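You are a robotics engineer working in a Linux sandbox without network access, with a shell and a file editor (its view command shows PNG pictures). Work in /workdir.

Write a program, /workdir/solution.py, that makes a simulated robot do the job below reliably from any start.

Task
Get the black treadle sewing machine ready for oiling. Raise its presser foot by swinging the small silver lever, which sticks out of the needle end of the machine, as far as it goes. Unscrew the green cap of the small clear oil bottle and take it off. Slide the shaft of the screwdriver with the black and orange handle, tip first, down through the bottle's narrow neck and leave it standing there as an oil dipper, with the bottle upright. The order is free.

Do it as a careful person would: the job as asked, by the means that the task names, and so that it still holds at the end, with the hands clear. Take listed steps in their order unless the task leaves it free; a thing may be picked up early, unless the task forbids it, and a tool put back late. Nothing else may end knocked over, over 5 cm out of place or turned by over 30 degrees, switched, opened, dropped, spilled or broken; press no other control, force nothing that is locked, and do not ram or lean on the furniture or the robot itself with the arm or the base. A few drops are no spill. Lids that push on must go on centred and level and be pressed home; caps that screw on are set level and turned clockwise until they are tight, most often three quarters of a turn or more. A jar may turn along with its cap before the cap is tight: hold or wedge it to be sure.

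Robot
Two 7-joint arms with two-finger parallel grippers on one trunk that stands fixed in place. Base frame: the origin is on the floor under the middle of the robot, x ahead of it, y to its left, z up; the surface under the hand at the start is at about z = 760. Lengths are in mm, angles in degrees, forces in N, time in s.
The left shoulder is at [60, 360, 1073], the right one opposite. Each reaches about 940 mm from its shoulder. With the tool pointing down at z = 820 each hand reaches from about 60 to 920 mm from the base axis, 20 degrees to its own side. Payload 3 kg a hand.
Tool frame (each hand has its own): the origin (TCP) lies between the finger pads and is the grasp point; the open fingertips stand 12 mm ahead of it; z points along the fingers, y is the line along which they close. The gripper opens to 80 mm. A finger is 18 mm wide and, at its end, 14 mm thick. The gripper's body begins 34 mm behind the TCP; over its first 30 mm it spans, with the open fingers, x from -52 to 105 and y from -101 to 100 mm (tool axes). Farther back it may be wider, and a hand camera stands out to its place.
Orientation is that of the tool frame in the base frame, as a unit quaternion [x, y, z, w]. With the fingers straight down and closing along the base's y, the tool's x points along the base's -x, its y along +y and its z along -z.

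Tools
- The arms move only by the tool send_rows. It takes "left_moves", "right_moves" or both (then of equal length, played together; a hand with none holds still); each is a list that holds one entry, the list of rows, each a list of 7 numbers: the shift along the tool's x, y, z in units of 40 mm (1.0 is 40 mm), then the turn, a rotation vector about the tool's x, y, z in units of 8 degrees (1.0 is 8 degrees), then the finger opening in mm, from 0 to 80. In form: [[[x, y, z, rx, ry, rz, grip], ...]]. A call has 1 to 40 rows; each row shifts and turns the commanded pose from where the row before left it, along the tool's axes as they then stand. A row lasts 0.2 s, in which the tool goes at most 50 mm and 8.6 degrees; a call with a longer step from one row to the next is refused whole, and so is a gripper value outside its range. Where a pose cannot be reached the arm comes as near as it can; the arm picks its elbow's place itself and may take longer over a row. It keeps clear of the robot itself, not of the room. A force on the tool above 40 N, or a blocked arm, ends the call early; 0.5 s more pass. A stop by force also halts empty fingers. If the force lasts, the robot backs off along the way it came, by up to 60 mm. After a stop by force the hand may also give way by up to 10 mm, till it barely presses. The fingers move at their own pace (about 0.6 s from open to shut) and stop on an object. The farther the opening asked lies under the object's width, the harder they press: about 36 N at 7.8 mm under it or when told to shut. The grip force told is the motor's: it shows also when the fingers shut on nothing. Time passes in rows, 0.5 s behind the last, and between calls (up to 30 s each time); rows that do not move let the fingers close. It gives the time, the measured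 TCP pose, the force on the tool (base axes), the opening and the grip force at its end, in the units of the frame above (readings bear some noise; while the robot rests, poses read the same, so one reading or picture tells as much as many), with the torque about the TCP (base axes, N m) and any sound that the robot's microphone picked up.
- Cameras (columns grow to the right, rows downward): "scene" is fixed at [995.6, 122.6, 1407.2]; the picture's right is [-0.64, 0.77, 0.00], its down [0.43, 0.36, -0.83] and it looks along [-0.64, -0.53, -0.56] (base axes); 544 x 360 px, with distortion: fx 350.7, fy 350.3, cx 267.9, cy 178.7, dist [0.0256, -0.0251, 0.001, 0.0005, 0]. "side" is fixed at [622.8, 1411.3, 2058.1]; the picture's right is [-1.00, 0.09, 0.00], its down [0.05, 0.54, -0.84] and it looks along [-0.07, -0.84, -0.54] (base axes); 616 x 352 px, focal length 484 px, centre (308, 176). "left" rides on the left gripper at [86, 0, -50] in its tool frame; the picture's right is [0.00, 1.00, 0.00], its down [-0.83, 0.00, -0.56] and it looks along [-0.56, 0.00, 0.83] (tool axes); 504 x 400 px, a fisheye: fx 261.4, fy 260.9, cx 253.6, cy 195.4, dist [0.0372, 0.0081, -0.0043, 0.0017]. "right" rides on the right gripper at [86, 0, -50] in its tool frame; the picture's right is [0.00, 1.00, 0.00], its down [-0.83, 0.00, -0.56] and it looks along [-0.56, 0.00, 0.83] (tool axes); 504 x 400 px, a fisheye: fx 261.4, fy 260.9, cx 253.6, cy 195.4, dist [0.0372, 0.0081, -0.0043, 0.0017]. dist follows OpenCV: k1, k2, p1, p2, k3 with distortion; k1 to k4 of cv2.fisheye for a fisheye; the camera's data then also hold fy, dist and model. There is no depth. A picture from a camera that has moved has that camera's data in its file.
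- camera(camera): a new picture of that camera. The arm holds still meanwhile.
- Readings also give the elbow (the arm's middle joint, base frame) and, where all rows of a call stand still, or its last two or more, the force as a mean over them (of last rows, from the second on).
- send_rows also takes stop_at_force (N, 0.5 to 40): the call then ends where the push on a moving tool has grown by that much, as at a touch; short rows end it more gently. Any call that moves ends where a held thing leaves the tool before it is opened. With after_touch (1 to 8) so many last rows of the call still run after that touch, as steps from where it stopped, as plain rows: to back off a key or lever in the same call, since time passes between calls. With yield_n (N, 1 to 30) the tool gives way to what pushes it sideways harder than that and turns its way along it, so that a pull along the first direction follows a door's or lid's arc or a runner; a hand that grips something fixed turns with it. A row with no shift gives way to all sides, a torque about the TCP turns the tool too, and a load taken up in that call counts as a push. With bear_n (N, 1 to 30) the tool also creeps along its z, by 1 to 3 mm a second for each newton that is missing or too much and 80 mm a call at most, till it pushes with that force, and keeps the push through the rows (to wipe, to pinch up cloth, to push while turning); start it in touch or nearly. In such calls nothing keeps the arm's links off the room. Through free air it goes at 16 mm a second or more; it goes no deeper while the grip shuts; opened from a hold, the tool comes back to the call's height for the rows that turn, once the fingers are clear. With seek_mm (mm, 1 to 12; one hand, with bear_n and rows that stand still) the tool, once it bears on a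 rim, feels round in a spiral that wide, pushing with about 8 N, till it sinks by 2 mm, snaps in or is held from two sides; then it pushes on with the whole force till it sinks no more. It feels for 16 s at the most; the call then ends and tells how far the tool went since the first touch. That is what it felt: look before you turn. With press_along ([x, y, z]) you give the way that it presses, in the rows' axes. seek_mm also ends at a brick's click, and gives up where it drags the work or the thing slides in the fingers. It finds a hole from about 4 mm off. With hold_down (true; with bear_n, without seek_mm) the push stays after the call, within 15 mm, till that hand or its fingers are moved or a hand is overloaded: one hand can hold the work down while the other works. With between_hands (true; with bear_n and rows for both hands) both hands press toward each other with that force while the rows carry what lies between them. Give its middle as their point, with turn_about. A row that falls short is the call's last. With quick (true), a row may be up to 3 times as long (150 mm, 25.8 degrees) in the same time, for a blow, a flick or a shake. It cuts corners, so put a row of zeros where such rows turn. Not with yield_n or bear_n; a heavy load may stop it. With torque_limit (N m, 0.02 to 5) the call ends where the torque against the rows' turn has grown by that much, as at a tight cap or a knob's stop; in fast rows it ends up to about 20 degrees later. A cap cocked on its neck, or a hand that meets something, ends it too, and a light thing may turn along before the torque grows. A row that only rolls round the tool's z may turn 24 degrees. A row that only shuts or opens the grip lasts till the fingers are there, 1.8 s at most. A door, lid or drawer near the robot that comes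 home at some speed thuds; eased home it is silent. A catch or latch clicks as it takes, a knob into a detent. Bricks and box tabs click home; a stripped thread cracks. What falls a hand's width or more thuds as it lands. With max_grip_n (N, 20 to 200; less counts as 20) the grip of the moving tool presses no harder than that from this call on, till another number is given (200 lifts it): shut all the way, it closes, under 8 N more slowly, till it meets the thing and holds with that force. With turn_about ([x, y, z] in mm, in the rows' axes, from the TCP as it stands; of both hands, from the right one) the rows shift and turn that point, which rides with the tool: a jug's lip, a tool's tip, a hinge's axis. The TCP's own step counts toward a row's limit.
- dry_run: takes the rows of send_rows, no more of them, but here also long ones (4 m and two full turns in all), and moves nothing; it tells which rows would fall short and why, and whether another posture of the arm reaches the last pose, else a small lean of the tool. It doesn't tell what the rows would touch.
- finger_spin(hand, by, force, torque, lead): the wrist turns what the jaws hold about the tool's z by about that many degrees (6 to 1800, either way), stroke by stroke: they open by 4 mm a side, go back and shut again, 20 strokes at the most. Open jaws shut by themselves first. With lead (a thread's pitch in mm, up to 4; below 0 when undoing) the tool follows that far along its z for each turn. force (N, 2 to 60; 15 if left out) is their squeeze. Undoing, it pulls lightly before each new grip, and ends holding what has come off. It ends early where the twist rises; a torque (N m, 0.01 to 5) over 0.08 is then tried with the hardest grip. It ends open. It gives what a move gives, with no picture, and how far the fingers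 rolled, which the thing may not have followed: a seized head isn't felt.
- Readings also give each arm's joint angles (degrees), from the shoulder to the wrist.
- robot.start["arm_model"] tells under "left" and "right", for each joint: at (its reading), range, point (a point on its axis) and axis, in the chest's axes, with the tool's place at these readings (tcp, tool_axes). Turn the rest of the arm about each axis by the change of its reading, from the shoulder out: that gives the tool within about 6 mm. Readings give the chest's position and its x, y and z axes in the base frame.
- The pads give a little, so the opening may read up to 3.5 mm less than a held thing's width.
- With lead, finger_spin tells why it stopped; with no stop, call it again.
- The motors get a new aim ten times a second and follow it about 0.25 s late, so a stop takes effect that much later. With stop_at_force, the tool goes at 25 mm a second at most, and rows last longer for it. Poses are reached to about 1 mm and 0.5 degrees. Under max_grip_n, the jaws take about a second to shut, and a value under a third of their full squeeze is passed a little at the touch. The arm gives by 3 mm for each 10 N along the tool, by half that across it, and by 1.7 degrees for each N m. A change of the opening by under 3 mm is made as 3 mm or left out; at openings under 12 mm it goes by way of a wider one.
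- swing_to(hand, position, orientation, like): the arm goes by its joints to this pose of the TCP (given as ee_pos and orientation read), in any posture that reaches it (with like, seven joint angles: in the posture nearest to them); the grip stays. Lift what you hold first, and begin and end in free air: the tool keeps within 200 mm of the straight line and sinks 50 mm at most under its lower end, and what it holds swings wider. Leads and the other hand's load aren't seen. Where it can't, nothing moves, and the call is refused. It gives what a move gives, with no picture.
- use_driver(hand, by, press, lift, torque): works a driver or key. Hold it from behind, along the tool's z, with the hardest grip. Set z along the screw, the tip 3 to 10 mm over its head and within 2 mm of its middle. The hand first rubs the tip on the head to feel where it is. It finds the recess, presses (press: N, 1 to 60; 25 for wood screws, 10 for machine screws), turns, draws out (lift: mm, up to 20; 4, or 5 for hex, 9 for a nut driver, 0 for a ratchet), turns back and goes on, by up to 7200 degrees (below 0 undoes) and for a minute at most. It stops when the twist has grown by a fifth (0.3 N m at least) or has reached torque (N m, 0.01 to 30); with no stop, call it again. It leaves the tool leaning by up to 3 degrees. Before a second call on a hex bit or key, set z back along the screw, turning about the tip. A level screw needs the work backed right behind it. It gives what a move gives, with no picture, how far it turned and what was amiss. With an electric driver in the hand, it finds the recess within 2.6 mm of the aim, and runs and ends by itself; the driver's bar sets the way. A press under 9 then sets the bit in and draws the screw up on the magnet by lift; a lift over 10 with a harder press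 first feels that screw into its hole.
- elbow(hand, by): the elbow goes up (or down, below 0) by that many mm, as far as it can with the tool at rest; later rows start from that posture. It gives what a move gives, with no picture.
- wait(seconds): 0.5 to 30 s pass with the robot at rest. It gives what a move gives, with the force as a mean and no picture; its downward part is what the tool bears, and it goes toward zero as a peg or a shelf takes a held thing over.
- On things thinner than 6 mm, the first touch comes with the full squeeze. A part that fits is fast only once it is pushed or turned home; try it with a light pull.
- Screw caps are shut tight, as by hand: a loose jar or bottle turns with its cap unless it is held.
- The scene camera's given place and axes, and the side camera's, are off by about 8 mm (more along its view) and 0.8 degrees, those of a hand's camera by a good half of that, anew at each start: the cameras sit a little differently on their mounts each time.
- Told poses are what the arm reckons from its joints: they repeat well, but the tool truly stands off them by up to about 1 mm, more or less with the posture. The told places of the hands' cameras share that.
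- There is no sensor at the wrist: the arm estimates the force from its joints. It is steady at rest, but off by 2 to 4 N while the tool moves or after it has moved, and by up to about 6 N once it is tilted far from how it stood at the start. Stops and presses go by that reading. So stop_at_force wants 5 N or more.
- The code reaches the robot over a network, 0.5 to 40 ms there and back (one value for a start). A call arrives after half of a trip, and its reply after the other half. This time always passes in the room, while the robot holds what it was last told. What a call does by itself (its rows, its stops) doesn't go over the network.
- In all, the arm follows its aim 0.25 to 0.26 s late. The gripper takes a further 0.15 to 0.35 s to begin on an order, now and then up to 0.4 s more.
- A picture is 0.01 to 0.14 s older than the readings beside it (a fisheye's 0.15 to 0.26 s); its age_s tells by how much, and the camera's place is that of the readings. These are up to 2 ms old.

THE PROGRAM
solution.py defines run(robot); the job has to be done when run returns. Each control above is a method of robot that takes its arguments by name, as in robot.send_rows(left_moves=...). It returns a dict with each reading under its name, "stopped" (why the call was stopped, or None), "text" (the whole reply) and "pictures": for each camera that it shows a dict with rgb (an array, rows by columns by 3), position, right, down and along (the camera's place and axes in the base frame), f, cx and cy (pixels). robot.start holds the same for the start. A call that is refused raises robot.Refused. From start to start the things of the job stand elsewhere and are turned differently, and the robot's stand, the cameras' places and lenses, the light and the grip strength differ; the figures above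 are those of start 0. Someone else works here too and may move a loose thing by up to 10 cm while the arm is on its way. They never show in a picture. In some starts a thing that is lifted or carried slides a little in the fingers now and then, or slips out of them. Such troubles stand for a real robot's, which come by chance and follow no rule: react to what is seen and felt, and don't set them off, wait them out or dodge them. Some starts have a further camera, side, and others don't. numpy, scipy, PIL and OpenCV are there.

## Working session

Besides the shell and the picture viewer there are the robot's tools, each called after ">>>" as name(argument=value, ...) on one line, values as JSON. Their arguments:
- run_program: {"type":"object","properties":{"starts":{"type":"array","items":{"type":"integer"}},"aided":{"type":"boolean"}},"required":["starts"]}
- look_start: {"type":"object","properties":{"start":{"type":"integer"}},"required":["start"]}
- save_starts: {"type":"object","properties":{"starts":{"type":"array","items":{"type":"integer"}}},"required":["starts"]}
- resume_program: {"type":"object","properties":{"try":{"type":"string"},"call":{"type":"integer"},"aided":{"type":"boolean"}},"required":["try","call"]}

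Start 0 reads:
clock: 0.0
left_ee_pos: [476.8, -90.2, 1137.2]
left_orientation: [0.0, 1.0, 0.0, 0.0]
left_wrist_force: [0.0, 0.0, 0.0]
left_torque: [0.0, 0.0, 0.0]
left_width: 80.2
left_grasp_force: 0.2
left_joint angles: [41.5, 9.5, 6.2, 96.6, -1.1, 73.9, 47.9]
left_elbow: [153.9, 265.0, 1371.0]
right_ee_pos: [307.5, -451.3, 1217.1]
right_orientation: [0.0, 1.0, -0.001, -0.002]
right_wrist_force: [0.0, 0.0, 0.0]
right_torque: [0.0, 0.0, 0.0]
right_width: 80.2
right_grasp_force: 0.0
right_joint angles: [-11.6, -53.7, -5.1, 141.2, -4.2, 92.5, -14.8]
right_elbow: [-142.8, -326.0, 1326.0]
chest position: [0.1, -0.0, 1073.1]
chest axes: [[1.0, 0.0, 0.0], [0.0, 1.0, 0.0], [0.0, 0.0, 1.0]]
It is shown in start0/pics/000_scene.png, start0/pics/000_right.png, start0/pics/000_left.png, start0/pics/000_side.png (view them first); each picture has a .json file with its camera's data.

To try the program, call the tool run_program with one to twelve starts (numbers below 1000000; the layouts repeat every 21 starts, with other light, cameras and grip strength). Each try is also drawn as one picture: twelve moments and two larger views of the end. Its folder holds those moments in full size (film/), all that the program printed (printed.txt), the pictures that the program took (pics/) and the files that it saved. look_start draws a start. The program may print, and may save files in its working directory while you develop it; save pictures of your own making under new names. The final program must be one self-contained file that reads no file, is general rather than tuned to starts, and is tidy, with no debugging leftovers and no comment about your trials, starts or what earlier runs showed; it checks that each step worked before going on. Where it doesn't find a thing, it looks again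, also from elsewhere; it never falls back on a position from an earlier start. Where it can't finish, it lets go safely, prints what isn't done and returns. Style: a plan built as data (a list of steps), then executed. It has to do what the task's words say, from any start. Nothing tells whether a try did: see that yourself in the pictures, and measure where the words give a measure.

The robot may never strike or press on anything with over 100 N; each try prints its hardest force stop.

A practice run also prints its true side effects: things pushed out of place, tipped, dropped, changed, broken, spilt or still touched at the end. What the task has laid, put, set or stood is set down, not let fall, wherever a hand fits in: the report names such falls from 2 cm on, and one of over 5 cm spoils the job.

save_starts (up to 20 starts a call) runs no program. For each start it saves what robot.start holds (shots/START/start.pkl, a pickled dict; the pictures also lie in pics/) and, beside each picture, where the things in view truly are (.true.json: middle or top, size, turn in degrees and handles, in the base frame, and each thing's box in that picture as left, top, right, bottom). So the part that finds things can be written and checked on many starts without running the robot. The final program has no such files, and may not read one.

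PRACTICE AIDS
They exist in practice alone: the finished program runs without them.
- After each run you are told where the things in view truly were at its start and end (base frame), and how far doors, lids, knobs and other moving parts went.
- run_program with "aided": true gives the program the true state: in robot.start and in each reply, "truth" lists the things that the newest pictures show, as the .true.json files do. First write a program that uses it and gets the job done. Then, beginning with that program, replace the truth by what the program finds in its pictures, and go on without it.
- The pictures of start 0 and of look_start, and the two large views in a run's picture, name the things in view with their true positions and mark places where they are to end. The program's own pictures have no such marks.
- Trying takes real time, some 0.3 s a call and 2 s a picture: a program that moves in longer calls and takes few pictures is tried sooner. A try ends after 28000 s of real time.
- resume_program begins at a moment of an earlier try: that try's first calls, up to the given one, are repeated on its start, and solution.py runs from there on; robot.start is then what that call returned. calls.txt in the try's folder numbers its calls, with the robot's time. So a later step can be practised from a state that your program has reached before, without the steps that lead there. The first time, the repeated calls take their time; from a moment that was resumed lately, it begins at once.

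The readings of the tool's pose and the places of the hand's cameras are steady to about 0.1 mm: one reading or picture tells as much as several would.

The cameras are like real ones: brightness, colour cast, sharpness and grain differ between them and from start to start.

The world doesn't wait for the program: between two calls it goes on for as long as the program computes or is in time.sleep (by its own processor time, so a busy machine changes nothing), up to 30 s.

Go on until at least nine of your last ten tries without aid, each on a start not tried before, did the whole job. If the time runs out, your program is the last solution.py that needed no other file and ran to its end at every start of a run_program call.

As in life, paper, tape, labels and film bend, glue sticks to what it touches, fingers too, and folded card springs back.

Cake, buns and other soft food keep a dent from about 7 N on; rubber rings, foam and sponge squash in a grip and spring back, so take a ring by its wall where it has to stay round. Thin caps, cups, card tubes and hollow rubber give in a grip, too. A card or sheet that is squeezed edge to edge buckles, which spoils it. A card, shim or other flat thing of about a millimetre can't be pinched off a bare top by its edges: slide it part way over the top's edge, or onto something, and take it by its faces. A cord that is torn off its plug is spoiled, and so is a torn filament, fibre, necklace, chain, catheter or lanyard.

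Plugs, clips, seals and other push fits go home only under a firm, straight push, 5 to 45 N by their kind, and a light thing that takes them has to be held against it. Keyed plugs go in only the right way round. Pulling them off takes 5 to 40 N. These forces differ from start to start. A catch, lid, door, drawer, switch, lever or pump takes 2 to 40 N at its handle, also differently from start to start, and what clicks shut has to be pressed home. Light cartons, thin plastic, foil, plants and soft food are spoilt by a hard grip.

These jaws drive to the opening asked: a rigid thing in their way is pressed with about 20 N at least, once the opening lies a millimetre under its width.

```bash
cd /workdir; ls -laR . | head -50; for f in start0/pics/*.json; do echo $f; cat $f; echo; done; nproc; free -g; python3 -V; pip list 2>/dev/null
```

```text
.:
total 16
drwxr-xr-x  4 agent agent 4096 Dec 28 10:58 .
drwxr-xr-x 22 root  root  4096 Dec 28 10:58 ..
drwxr-xr-x  2 agent agent 4096 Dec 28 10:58 pics
drwxr-xr-x  3 agent agent 4096 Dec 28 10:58 start0

./pics:
total 8
drwxr-xr-x 2 agent agent 4096 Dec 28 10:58 .
drwxr-xr-x 4 agent agent 4096 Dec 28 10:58 ..

./start0:
total 12
drwxr-xr-x 3 agent agent 4096 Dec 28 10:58 .
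drwxr-xr-x 4 agent agent 4096 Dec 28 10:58 ..
drwxr-xr-x 2 agent agent 4096 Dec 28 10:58 pics

./start0/pics:
total 1388
drwxr-xr-x 2 agent agent   4096 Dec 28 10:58 .
drwxr-xr-x 3 agent agent   4096 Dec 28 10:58 ..
-rw-r--r-- 1 agent agent    265 Jan  1  1970 000_left.json
-rw-r--r-- 1 agent agent 356460 Jan  1  1970 000_left.png
-rw-r--r-- 1 agent agent    267 Jan  1  1970 000_right.json
-rw-r--r-- 1 agent agent 323604 Jan  1  1970 000_right.png
-rw-r--r-- 1 agent agent    273 Jan  1  1970 000_scene.json
-rw-r--r-- 1 agent agent 319348 Jan  1  1970 000_scene.png
-rw-r--r-- 1 agent agent    193 Jan  1  1970 000_side.json
-rw-r--r-- 1 agent agent 385149 Jan  1  1970 000_side.png
start0/pics/000_left.json
{"position": [391.4, -90.0, 1188.4], "right": [0.0012, 1.0, 0.002], "down": [0.8278, -0.0021, 0.561], "along": [0.561, 0.001, -0.8278], "f": 261.4, "cx": 253.6, "cy": 195.4, "fy": 260.9, "dist": [0.0372, 0.0081, -0.0043, 0.0017], "model": "fisheye", "age_s": 0.215}
start0/pics/000_right.json
{"position": [221.9, -452.0, 1266.8], "right": [0.0011, 1.0, 0.0008], "down": [0.8293, -0.0014, 0.5588], "along": [0.5588, 0.0, -0.8293], "f": 261.4, "cx": 253.6, "cy": 195.4, "fy": 260.9, "dist": [0.0372, 0.0081, -0.0043, 0.0017], "model": "fisheye", "age_s": 0.188}
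start0/pics/000_scene.json
{"position": [995.6, 122.6, 1407.2], "right": [-0.6352, 0.7723, 0.0], "down": [0.4327, 0.3559, -0.8283], "along": [-0.6397, -0.5262, -0.5603], "f": 350.7, "cx": 267.9, "cy": 178.7, "fy": 350.3, "dist": [0.0256, -0.0251, 0.001, 0.0005, 0], "model": "radial", "age_s": 0.104}
start0/pics/000_side.json
{"position": [622.8, 1411.3, 2058.1], "right": [-0.9964, 0.085, 0.0], "down": [0.0457, 0.5359, -0.843], "along": [-0.0716, -0.84, -0.5379], "f": 483.6, "cx": 308.0, "cy": 176.0, "age_s": 0.113}
2
               total        used        free      shared  buff/cache   available
Mem:               3           0           3           0           0           3
Swap:              0           0           0
Python 3.13.15
```

View /workdir/start0/pics/000_scene.png

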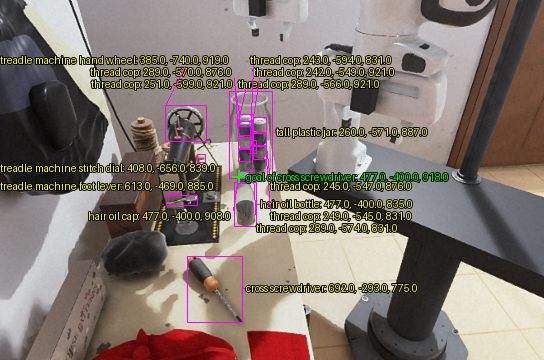

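View /workdir/start0/pics/000_right.png

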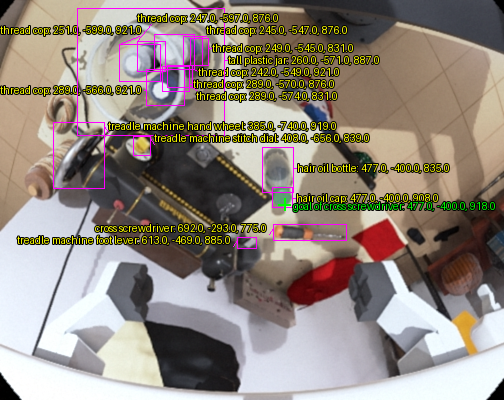

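View /workdir/start0/pics/000_left.png

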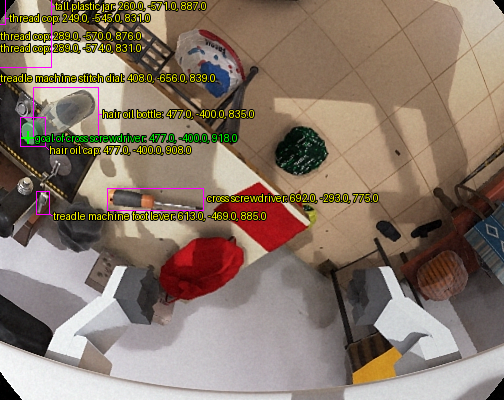

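View /workdir/start0/pics/000_side.png

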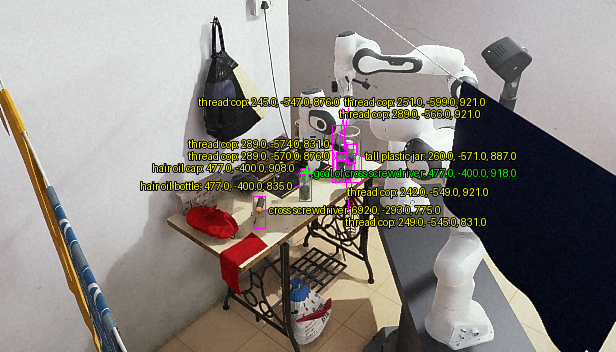

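>>> save_starts(starts=[0,1,2,3,4,5,6,7,8,9,10,11,12,13,14,15,16,17,18,19])

```text
shots/0: start.pkl, pics/000_scene.true.json, pics/000_right.true.json, pics/000_left.true.json, pics/000_side.true.json
shots/1: start.pkl, pics/000_scene.true.json, pics/000_right.true.json, pics/000_left.true.json, pics/000_side.true.json
shots/2: start.pkl, pics/000_scene.true.json, pics/000_right.true.json, pics/000_left.true.json, pics/000_side.true.json
shots/3: start.pkl, pics/000_scene.true.json, pics/000_right.true.json, pics/000_left.true.json, pics/000_side.true.json
shots/4: start.pkl, pics/000_scene.true.json, pics/000_right.true.json, pics/000_left.true.json, pics/000_side.true.json
shots/5: start.pkl, pics/000_scene.true.json, pics/000_right.true.json, pics/000_left.true.json, pics/000_side.true.json
shots/6: start.pkl, pics/000_scene.true.json, pics/000_right.true.json, pics/000_left.true.json, pics/000_side.true.json
shots/7: start.pkl, pics/000_scene.true.json, pics/000_right.true.json, pics/000_left.true.json, pics/000_side.true.json
shots/8: start.pkl, pics/000_scene.true.json, pics/000_right.true.json, pics/000_left.true.json, pics/000_side.true.json
shots/9: start.pkl, pics/000_scene.true.json, pics/000_right.true.json, pics/000_left.true.json, pics/000_side.true.json
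shots/10: start.pkl, pics/000_scene.true.json, pics/000_right.true.json, pics/000_left.true.json, pics/000_side.true.json
shots/11: start.pkl, pics/000_scene.true.json, pics/000_right.true.json, pics/000_left.true.json, pics/000_side.true.json
shots/12: start.pkl, pics/000_scene.true.json, pics/000_right.true.json, pics/000_left.true.json, pics/000_side.true.json
shots/13: start.pkl, pics/000_scene.true.json, pics/000_right.true.json, pics/000_left.true.json, pics/000_side.true.json
shots/14: start.pkl, pics/000_scene.true.json, pics/000_right.true.json, pics/000_left.true.json, pics/000_side.true.json
shots/15: start.pkl, pics/000_scene.true.json, pics/000_right.true.json, pics/000_left.true.json, pics/000_side.true.json
shots/16: start.pkl, pics/000_scene.true.json, pics/000_right.true.json, pics/000_left.true.json, pics/000_side.true.json
shots/17: start.pkl, pics/000_scene.true.json, pics/000_right.true.json, pics/000_left.true.json, pics/000_side.true.json
shots/18: start.pkl, pics/000_scene.true.json, pics/000_right.true.json, pics/000_left.true.json, pics/000_side.true.json
shots/19: start.pkl, pics/000_scene.true.json, pics/000_right.true.json, pics/000_left.true.json, pics/000_side.true.json
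```

```bash
cd /workdir; python3 -c "
import numpy, scipy, PIL, cv2
print(numpy.__version__, scipy.__version__, PIL.__version__, cv2.__version__)
import importlib
for m in ['matplotlib','torch','sklearn','skimage','mujoco','numba']:
    try:
        importlib.import_module(m); print(m,'ok')
    except Exception as e: print(m,'no')
"; which gcc g++ cc; ls -R shots | head -40
```

```text
2.3.5 1.16.1 12.3.0 4.12.0
matplotlib no
torch no
sklearn no
skimage no
mujoco ok
numba no
shots:
0
1
10
11
12
13
14
15
16
17
18
19
2
3
4
5
6
7
8
9

shots/0:
pics
start.pkl

shots/0/pics:
000_left.json
000_left.png
000_left.true.json
000_right.json
000_right.png
000_right.true.json
000_scene.json
000_scene.png
000_scene.true.json
000_side.json
000_side.png
000_side.true.json
which: no gcc in (/usr/local/sbin:/usr/local/bin:/usr/sbin:/usr/bin:/sbin:/bin)
which: no g++ in (/usr/local/sbin:/usr/local/bin:/usr/sbin:/usr/bin:/sbin:/bin)
which: no cc in (/usr/local/sbin:/usr/local/bin:/usr/sbin:/usr/bin:/sbin:/bin)
```

```bash
cd /workdir; cat shots/0/pics/000_scene.true.json; echo; python3 -c "
import pickle
s=pickle.load(open('shots/0/start.pkl','rb'))
for k,v in s.items():
    if k=='pictures':
        for c,p in v.items(): print(c,{a:(b if a!='rgb' else b.shape) for a,b in p.items()})
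    else: print(k,':',v)
"
```

```text
{"time_s": 0.0, "things": [{"name": "treadle machine foot lever", "centre": [613.0, -469.0, 885.0], "handles": [[602.0, -455.0, 890.0]], "moves": "turns", "axis": [-0.71, -0.71, 0.0], "pivot": [642.0, -503.0, 874.0], "now": 0.0, "shut_open": [0.0, 50.0], "box": [166, 195, 197, 205]}, {"name": "hair oil bottle", "centre": [477.0, -400.0, 835.0], "size": [52.0, 50.0, 150.0], "yaw": 34.0, "tilt": 0, "foot_top_z": [760.0, 910.0], "box": [234, 182, 256, 226]}, {"name": "cross screwdriver", "centre": [692.0, -293.0, 775.0], "size": [204.0, 34.0, 31.0], "yaw": 79.0, "tilt": 0, "foot_top_z": [760.0, 791.0], "handles": [[682.0, -349.0, 775.0]], "box": [187, 256, 242, 322]}, {"name": "thread cop", "centre": [289.0, -566.0, 921.0], "size": [42.0, 42.0, 45.0], "yaw": -135.0, "tilt": 0, "foot_top_z": [899.0, 944.0], "box": [238, 121, 252, 137]}, {"name": "thread cop", "centre": [242.0, -549.0, 921.0], "size": [42.0, 42.0, 45.0], "yaw": -135.0, "tilt": 0, "foot_top_z": [899.0, 944.0], "box": [253, 117, 266, 133]}, {"name": "thread cop", "centre": [251.0, -599.0, 921.0], "size": [42.0, 42.0, 45.0], "yaw": -135.0, "tilt": 0, "foot_top_z": [899.0, 944.0], "box": [239, 114, 253, 126]}, {"name": "hair oil cap", "centre": [477.0, -400.0, 908.0], "size": [34.0, 34.0, 13.0], "yaw": 34.0, "tilt": 0, "foot_top_z": [901.0, 915.0], "box": [237, 171, 250, 183]}, {"name": "thread cop", "centre": [245.0, -547.0, 876.0], "size": [42.0, 42.0, 45.0], "yaw": -135.0, "tilt": 0, "foot_top_z": [854.0, 899.0], "box": [253, 132, 266, 146]}, {"name": "thread cop", "centre": [289.0, -570.0, 876.0], "size": [42.0, 42.0, 45.0], "yaw": -135.0, "tilt": 0, "foot_top_z": [854.0, 899.0], "box": [238, 135, 252, 149]}, {"name": "tall plastic jar", "centre": [260.0, -571.0, 887.0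], "size": [132.0, 126.0, 255.0], "yaw": -135.0, "tilt": 0, "foot_top_z": [760.0, 1015.0], "box": [229, 91, 272, 178]}, {"name": "thread cop", "centre": [247.0, -597.0, 876.0], "size": [42.0, 42.0, 45.0], "yaw": -135.0, "tilt": 0, "foot_top_z": [854.0, 899.0]}, {"name": "thread cop", "centre": [249.0, -545.0, 831.0], "size": [42.0, 42.0, 45.0], "yaw": -135.0, "tilt": 0, "foot_top_z": [809.0, 854.0], "box": [253, 145, 266, 159]}, {"name": "thread cop", "centre": [289.0, -574.0, 831.0], "size": [42.0, 42.0, 45.0], "yaw": -135.0, "tilt": 0, "foot_top_z": [809.0, 854.0], "box": [238, 148, 252, 161]}, {"name": "thread cop", "centre": [243.0, -594.0, 831.0], "size": [42.0, 42.0, 45.0], "yaw": -135.0, "tilt": 0, "foot_top_z": [809.0, 854.0], "box": [250, 140, 256, 153]}, {"name": "treadle machine hand wheel", "centre": [385.0, -740.0, 919.0], "handles": [[364.0, -760.0, 870.0]], "moves": "turns", "axis": [-0.71, -0.71, 0.0], "pivot": [385.0, -739.0, 922.0], "now": 0.0, "shut_open": [0.0, 360.0], "box": [165, 105, 206, 141]}, {"name": "treadle machine stitch dial", "centre": [408.0, -656.0, 839.0], "handles": [[403.0, -651.0, 839.0]], "moves": "turns", "axis": [0.71, -0.71, 0.0], "pivot": [416.0, -664.0, 839.0], "now": 0.0, "shut_open": [0.0, 140.0], "box": [197, 154, 205, 162]}]}
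stopped : None
text : clock: 0.0
left_ee_pos: [476.8, -90.2, 1137.2]
left_orientation: [0.0, 1.0, 0.0, 0.0]
left_wrist_force: [0.0, 0.0, 0.0]
left_torque: [0.0, 0.0, 0.0]
left_width: 80.2
left_grasp_force: 0.2
left_joint angles: [41.5, 9.5, 6.2, 96.6, -1.1, 73.9, 47.9]
left_elbow: [153.9, 265.0, 1371.0]
right_ee_pos: [307.5, -451.3, 1217.1]
right_orientation: [0.0, 1.0, -0.001, -0.002]
right_wrist_force: [0.0, 0.0, 0.0]
right_torque: [0.0, 0.0, 0.0]
right_width: 80.2
right_grasp_force: 0.0
right_joint angles: [-11.6, -53.7, -5.1, 141.2, -4.2, 92.5, -14.8]
right_elbow: [-142.8, -326.0, 1326.0]
chest position: [0.1, -0.0, 1073.1]
chest axes: [[1.0, 0.0, 0.0], [0.0, 1.0, 0.0], [0.0, 0.0, 1.0]]
clock : 0.0
left_ee_pos : [476.8, -90.2, 1137.2]
left_orientation : [0.0, 1.0, 0.0, 0.0]
left_wrist_force : [0.0, 0.0, 0.0]
left_torque : [0.0, 0.0, 0.0]
left_width : 80.2
left_grasp_force : 0.2
left_joint angles : [41.5, 9.5, 6.2, 96.6, -1.1, 73.9, 47.9]
left_elbow : [153.9, 265.0, 1371.0]
right_ee_pos : [307.5, -451.3, 1217.1]
right_orientation : [0.0, 1.0, -0.001, -0.002]
right_wrist_force : [0.0, 0.0, 0.0]
right_torque : [0.0, 0.0, 0.0]
right_width : 80.2
right_grasp_force : 0.0
right_joint angles : [-11.6, -53.7, -5.1, 141.2, -4.2, 92.5, -14.8]
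right_elbow : [-142.8, -326.0, 1326.0]
chest position : [0.1, -0.0, 1073.1]
chest axes : [[1.0, 0.0, 0.0], [0.0, 1.0, 0.0], [0.0, 0.0, 1.0]]
scene {'position': array([ 995.6,  122.6, 1407.2]), 'right': array([-0.6352,  0.7723,  0.    ]), 'down': array([ 0.4327,  0.3559, -0.8283]), 'along': array([-0.6397, -0.5262, -0.5603]), 'f': 350.7, 'cx': 267.9, 'cy': 178.7, 'fy': 350.3, 'dist': array([ 0.0256, -0.0251,  0.001 ,  0.0005,  0.    ]), 'model': 'radial', 'age_s': 0.104, 'rgb': (360, 544, 3)}
right {'position': array([ 221.9, -452. , 1266.8]), 'right': array([1.1e-03, 1.0e+00, 8.0e-04]), 'down': array([ 0.8293, -0.0014,  0.5588]), 'along': array([ 0.5588,  0.    , -0.8293]), 'f': 261.4, 'cx': 253.6, 'cy': 195.4, 'fy': 260.9, 'dist': array([ 0.0372,  0.0081, -0.0043,  0.0017]), 'model': 'fisheye', 'age_s': 0.188, 'rgb': (400, 504, 3)}
left {'position': array([ 391.4,  -90. , 1188.4]), 'right': array([0.0012, 1.    , 0.002 ]), 'down': array([ 0.8278, -0.0021,  0.561 ]), 'along': array([ 0.561 ,  0.001 , -0.8278]), 'f': 261.4, 'cx': 253.6, 'cy': 195.4, 'fy': 260.9, 'dist': array([ 0.0372,  0.0081, -0.0043,  0.0017]), 'model': 'fisheye', 'age_s': 0.215, 'rgb': (400, 504, 3)}
side {'position': array([ 622.8, 1411.3, 2058.1]), 'right': array([-0.9964,  0.085 ,  0.    ]), 'down': array([ 0.0457,  0.5359, -0.843 ]), 'along': array([-0.0716, -0.84  , -0.5379]), 'f': 483.6, 'cx': 308.0, 'cy': 176.0, 'age_s': 0.113, 'rgb': (352, 616, 3)}
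arm_model : {'left': {'at': [41.55, 9.55, 6.16, 96.57, -1.07, 73.93, 47.91], 'range': [[-164.0, 164.0], [-99.0, 99.0], [-164.0, 164.0], [6.0, 174.0], [-164.0, 164.0], [-33.0, 179.0], [-209.0, 119.0]], 'point': [[60.0, 360.0, 0.0], [60.0, 360.0, 0.0], [99.2, 325.2, 311.6], [153.9, 265.0, 298.0], [417.6, -24.8, 271.0], [417.6, -24.8, 271.0], [476.6, -90.2, 164.1]], 'axis': [[0.0, 0.0, -1.0], [0.6633, 0.7484, 0.0], [-0.1241, 0.11, -0.9861], [0.7386, 0.6739, -0.0178], [-0.644, 0.7132, 0.2767], [0.7422, 0.6701, 0.0002], [-0.0002, 0.0, 1.0]], 'slides': [False, False, False, False, False, False, False], 'tcp': [476.6, -90.2, 64.1], 'tool_axes': [[-1.0, 0.0002, -0.0002], [0.0002, 1.0, 0.0], [0.0002, 0.0, -1.0]]}, 'right': {'at': [-11.61, -53.68, -5.13, 141.22, -4.22, 92.49, -14.83], 'range': [[-164.0, 164.0], [-99.0, 99.0], [-164.0, 164.0], [6.0, 174.0], [-164.0, 164.0], [-33.0, 179.0], [-209.0, 119.0]], 'point': [[60.0, -360.0, 0.0], [60.0, -360.0, 0.0], [-189.4, -308.7, 187.1], [-143.2, -325.8, 253.4], [222.9, -428.8, 351.3], [222.9, -428.8, 351.3], [307.7, -451.4, 244.1]], 'axis': [[0.0, 0.0, 1.0], [0.2013, 0.9795, 0.0], [-0.7893, 0.1622, 0.5922], [0.2523, 0.965, 0.072], [0.9659, -0.2556, 0.0411], [0.2559, 0.9667, -0.0015], [-0.0026, -0.0009, -1.0]], 'slides': [False, False, False, False, False, False, False], 'tcp': [307.4, -451.5, 144.1], 'tool_axes': [[-1.0, -0.0001, 0.0026], [-0.0001, 1.0, -0.0009], [-0.0026, -0.0009, -1.0]]}}
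```

>>> save_starts(starts=[20,21,22,23,24,25,26,27,28,29,30,31,32,33,34,35,36,37,38,39])

```text
shots/20: start.pkl, pics/000_scene.true.json, pics/000_right.true.json, pics/000_left.true.json, pics/000_side.true.json
shots/21: start.pkl, pics/000_scene.true.json, pics/000_right.true.json, pics/000_left.true.json, pics/000_side.true.json
shots/22: start.pkl, pics/000_scene.true.json, pics/000_right.true.json, pics/000_left.true.json, pics/000_side.true.json
shots/23: start.pkl, pics/000_scene.true.json, pics/000_right.true.json, pics/000_left.true.json, pics/000_side.true.json
shots/24: start.pkl, pics/000_scene.true.json, pics/000_right.true.json, pics/000_left.true.json, pics/000_side.true.json
shots/25: start.pkl, pics/000_scene.true.json, pics/000_right.true.json, pics/000_left.true.json, pics/000_side.true.json
shots/26: start.pkl, pics/000_scene.true.json, pics/000_right.true.json, pics/000_left.true.json, pics/000_side.true.json
shots/27: start.pkl, pics/000_scene.true.json, pics/000_right.true.json, pics/000_left.true.json, pics/000_side.true.json
shots/28: start.pkl, pics/000_scene.true.json, pics/000_right.true.json, pics/000_left.true.json, pics/000_side.true.json
shots/29: start.pkl, pics/000_scene.true.json, pics/000_right.true.json, pics/000_left.true.json, pics/000_side.true.json
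shots/30: start.pkl, pics/000_scene.true.json, pics/000_right.true.json, pics/000_left.true.json, pics/000_side.true.json
shots/31: start.pkl, pics/000_scene.true.json, pics/000_right.true.json, pics/000_left.true.json, pics/000_side.true.json
shots/32: start.pkl, pics/000_scene.true.json, pics/000_right.true.json, pics/000_left.true.json, pics/000_side.true.json
shots/33: start.pkl, pics/000_scene.true.json, pics/000_right.true.json, pics/000_left.true.json, pics/000_side.true.json
shots/34: start.pkl, pics/000_scene.true.json, pics/000_right.true.json, pics/000_left.true.json, pics/000_side.true.json
shots/35: start.pkl, pics/000_scene.true.json, pics/000_right.true.json, pics/000_left.true.json, pics/000_side.true.json
shots/36: start.pkl, pics/000_scene.true.json, pics/000_right.true.json, pics/000_left.true.json, pics/000_side.true.json
shots/37: start.pkl, pics/000_scene.true.json, pics/000_right.true.json, pics/000_left.true.json, pics/000_side.true.json
shots/38: start.pkl, pics/000_scene.true.json, pics/000_right.true.json, pics/000_left.true.json, pics/000_side.true.json
shots/39: start.pkl, pics/000_scene.true.json, pics/000_right.true.json, pics/000_left.true.json, pics/000_side.true.json
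```

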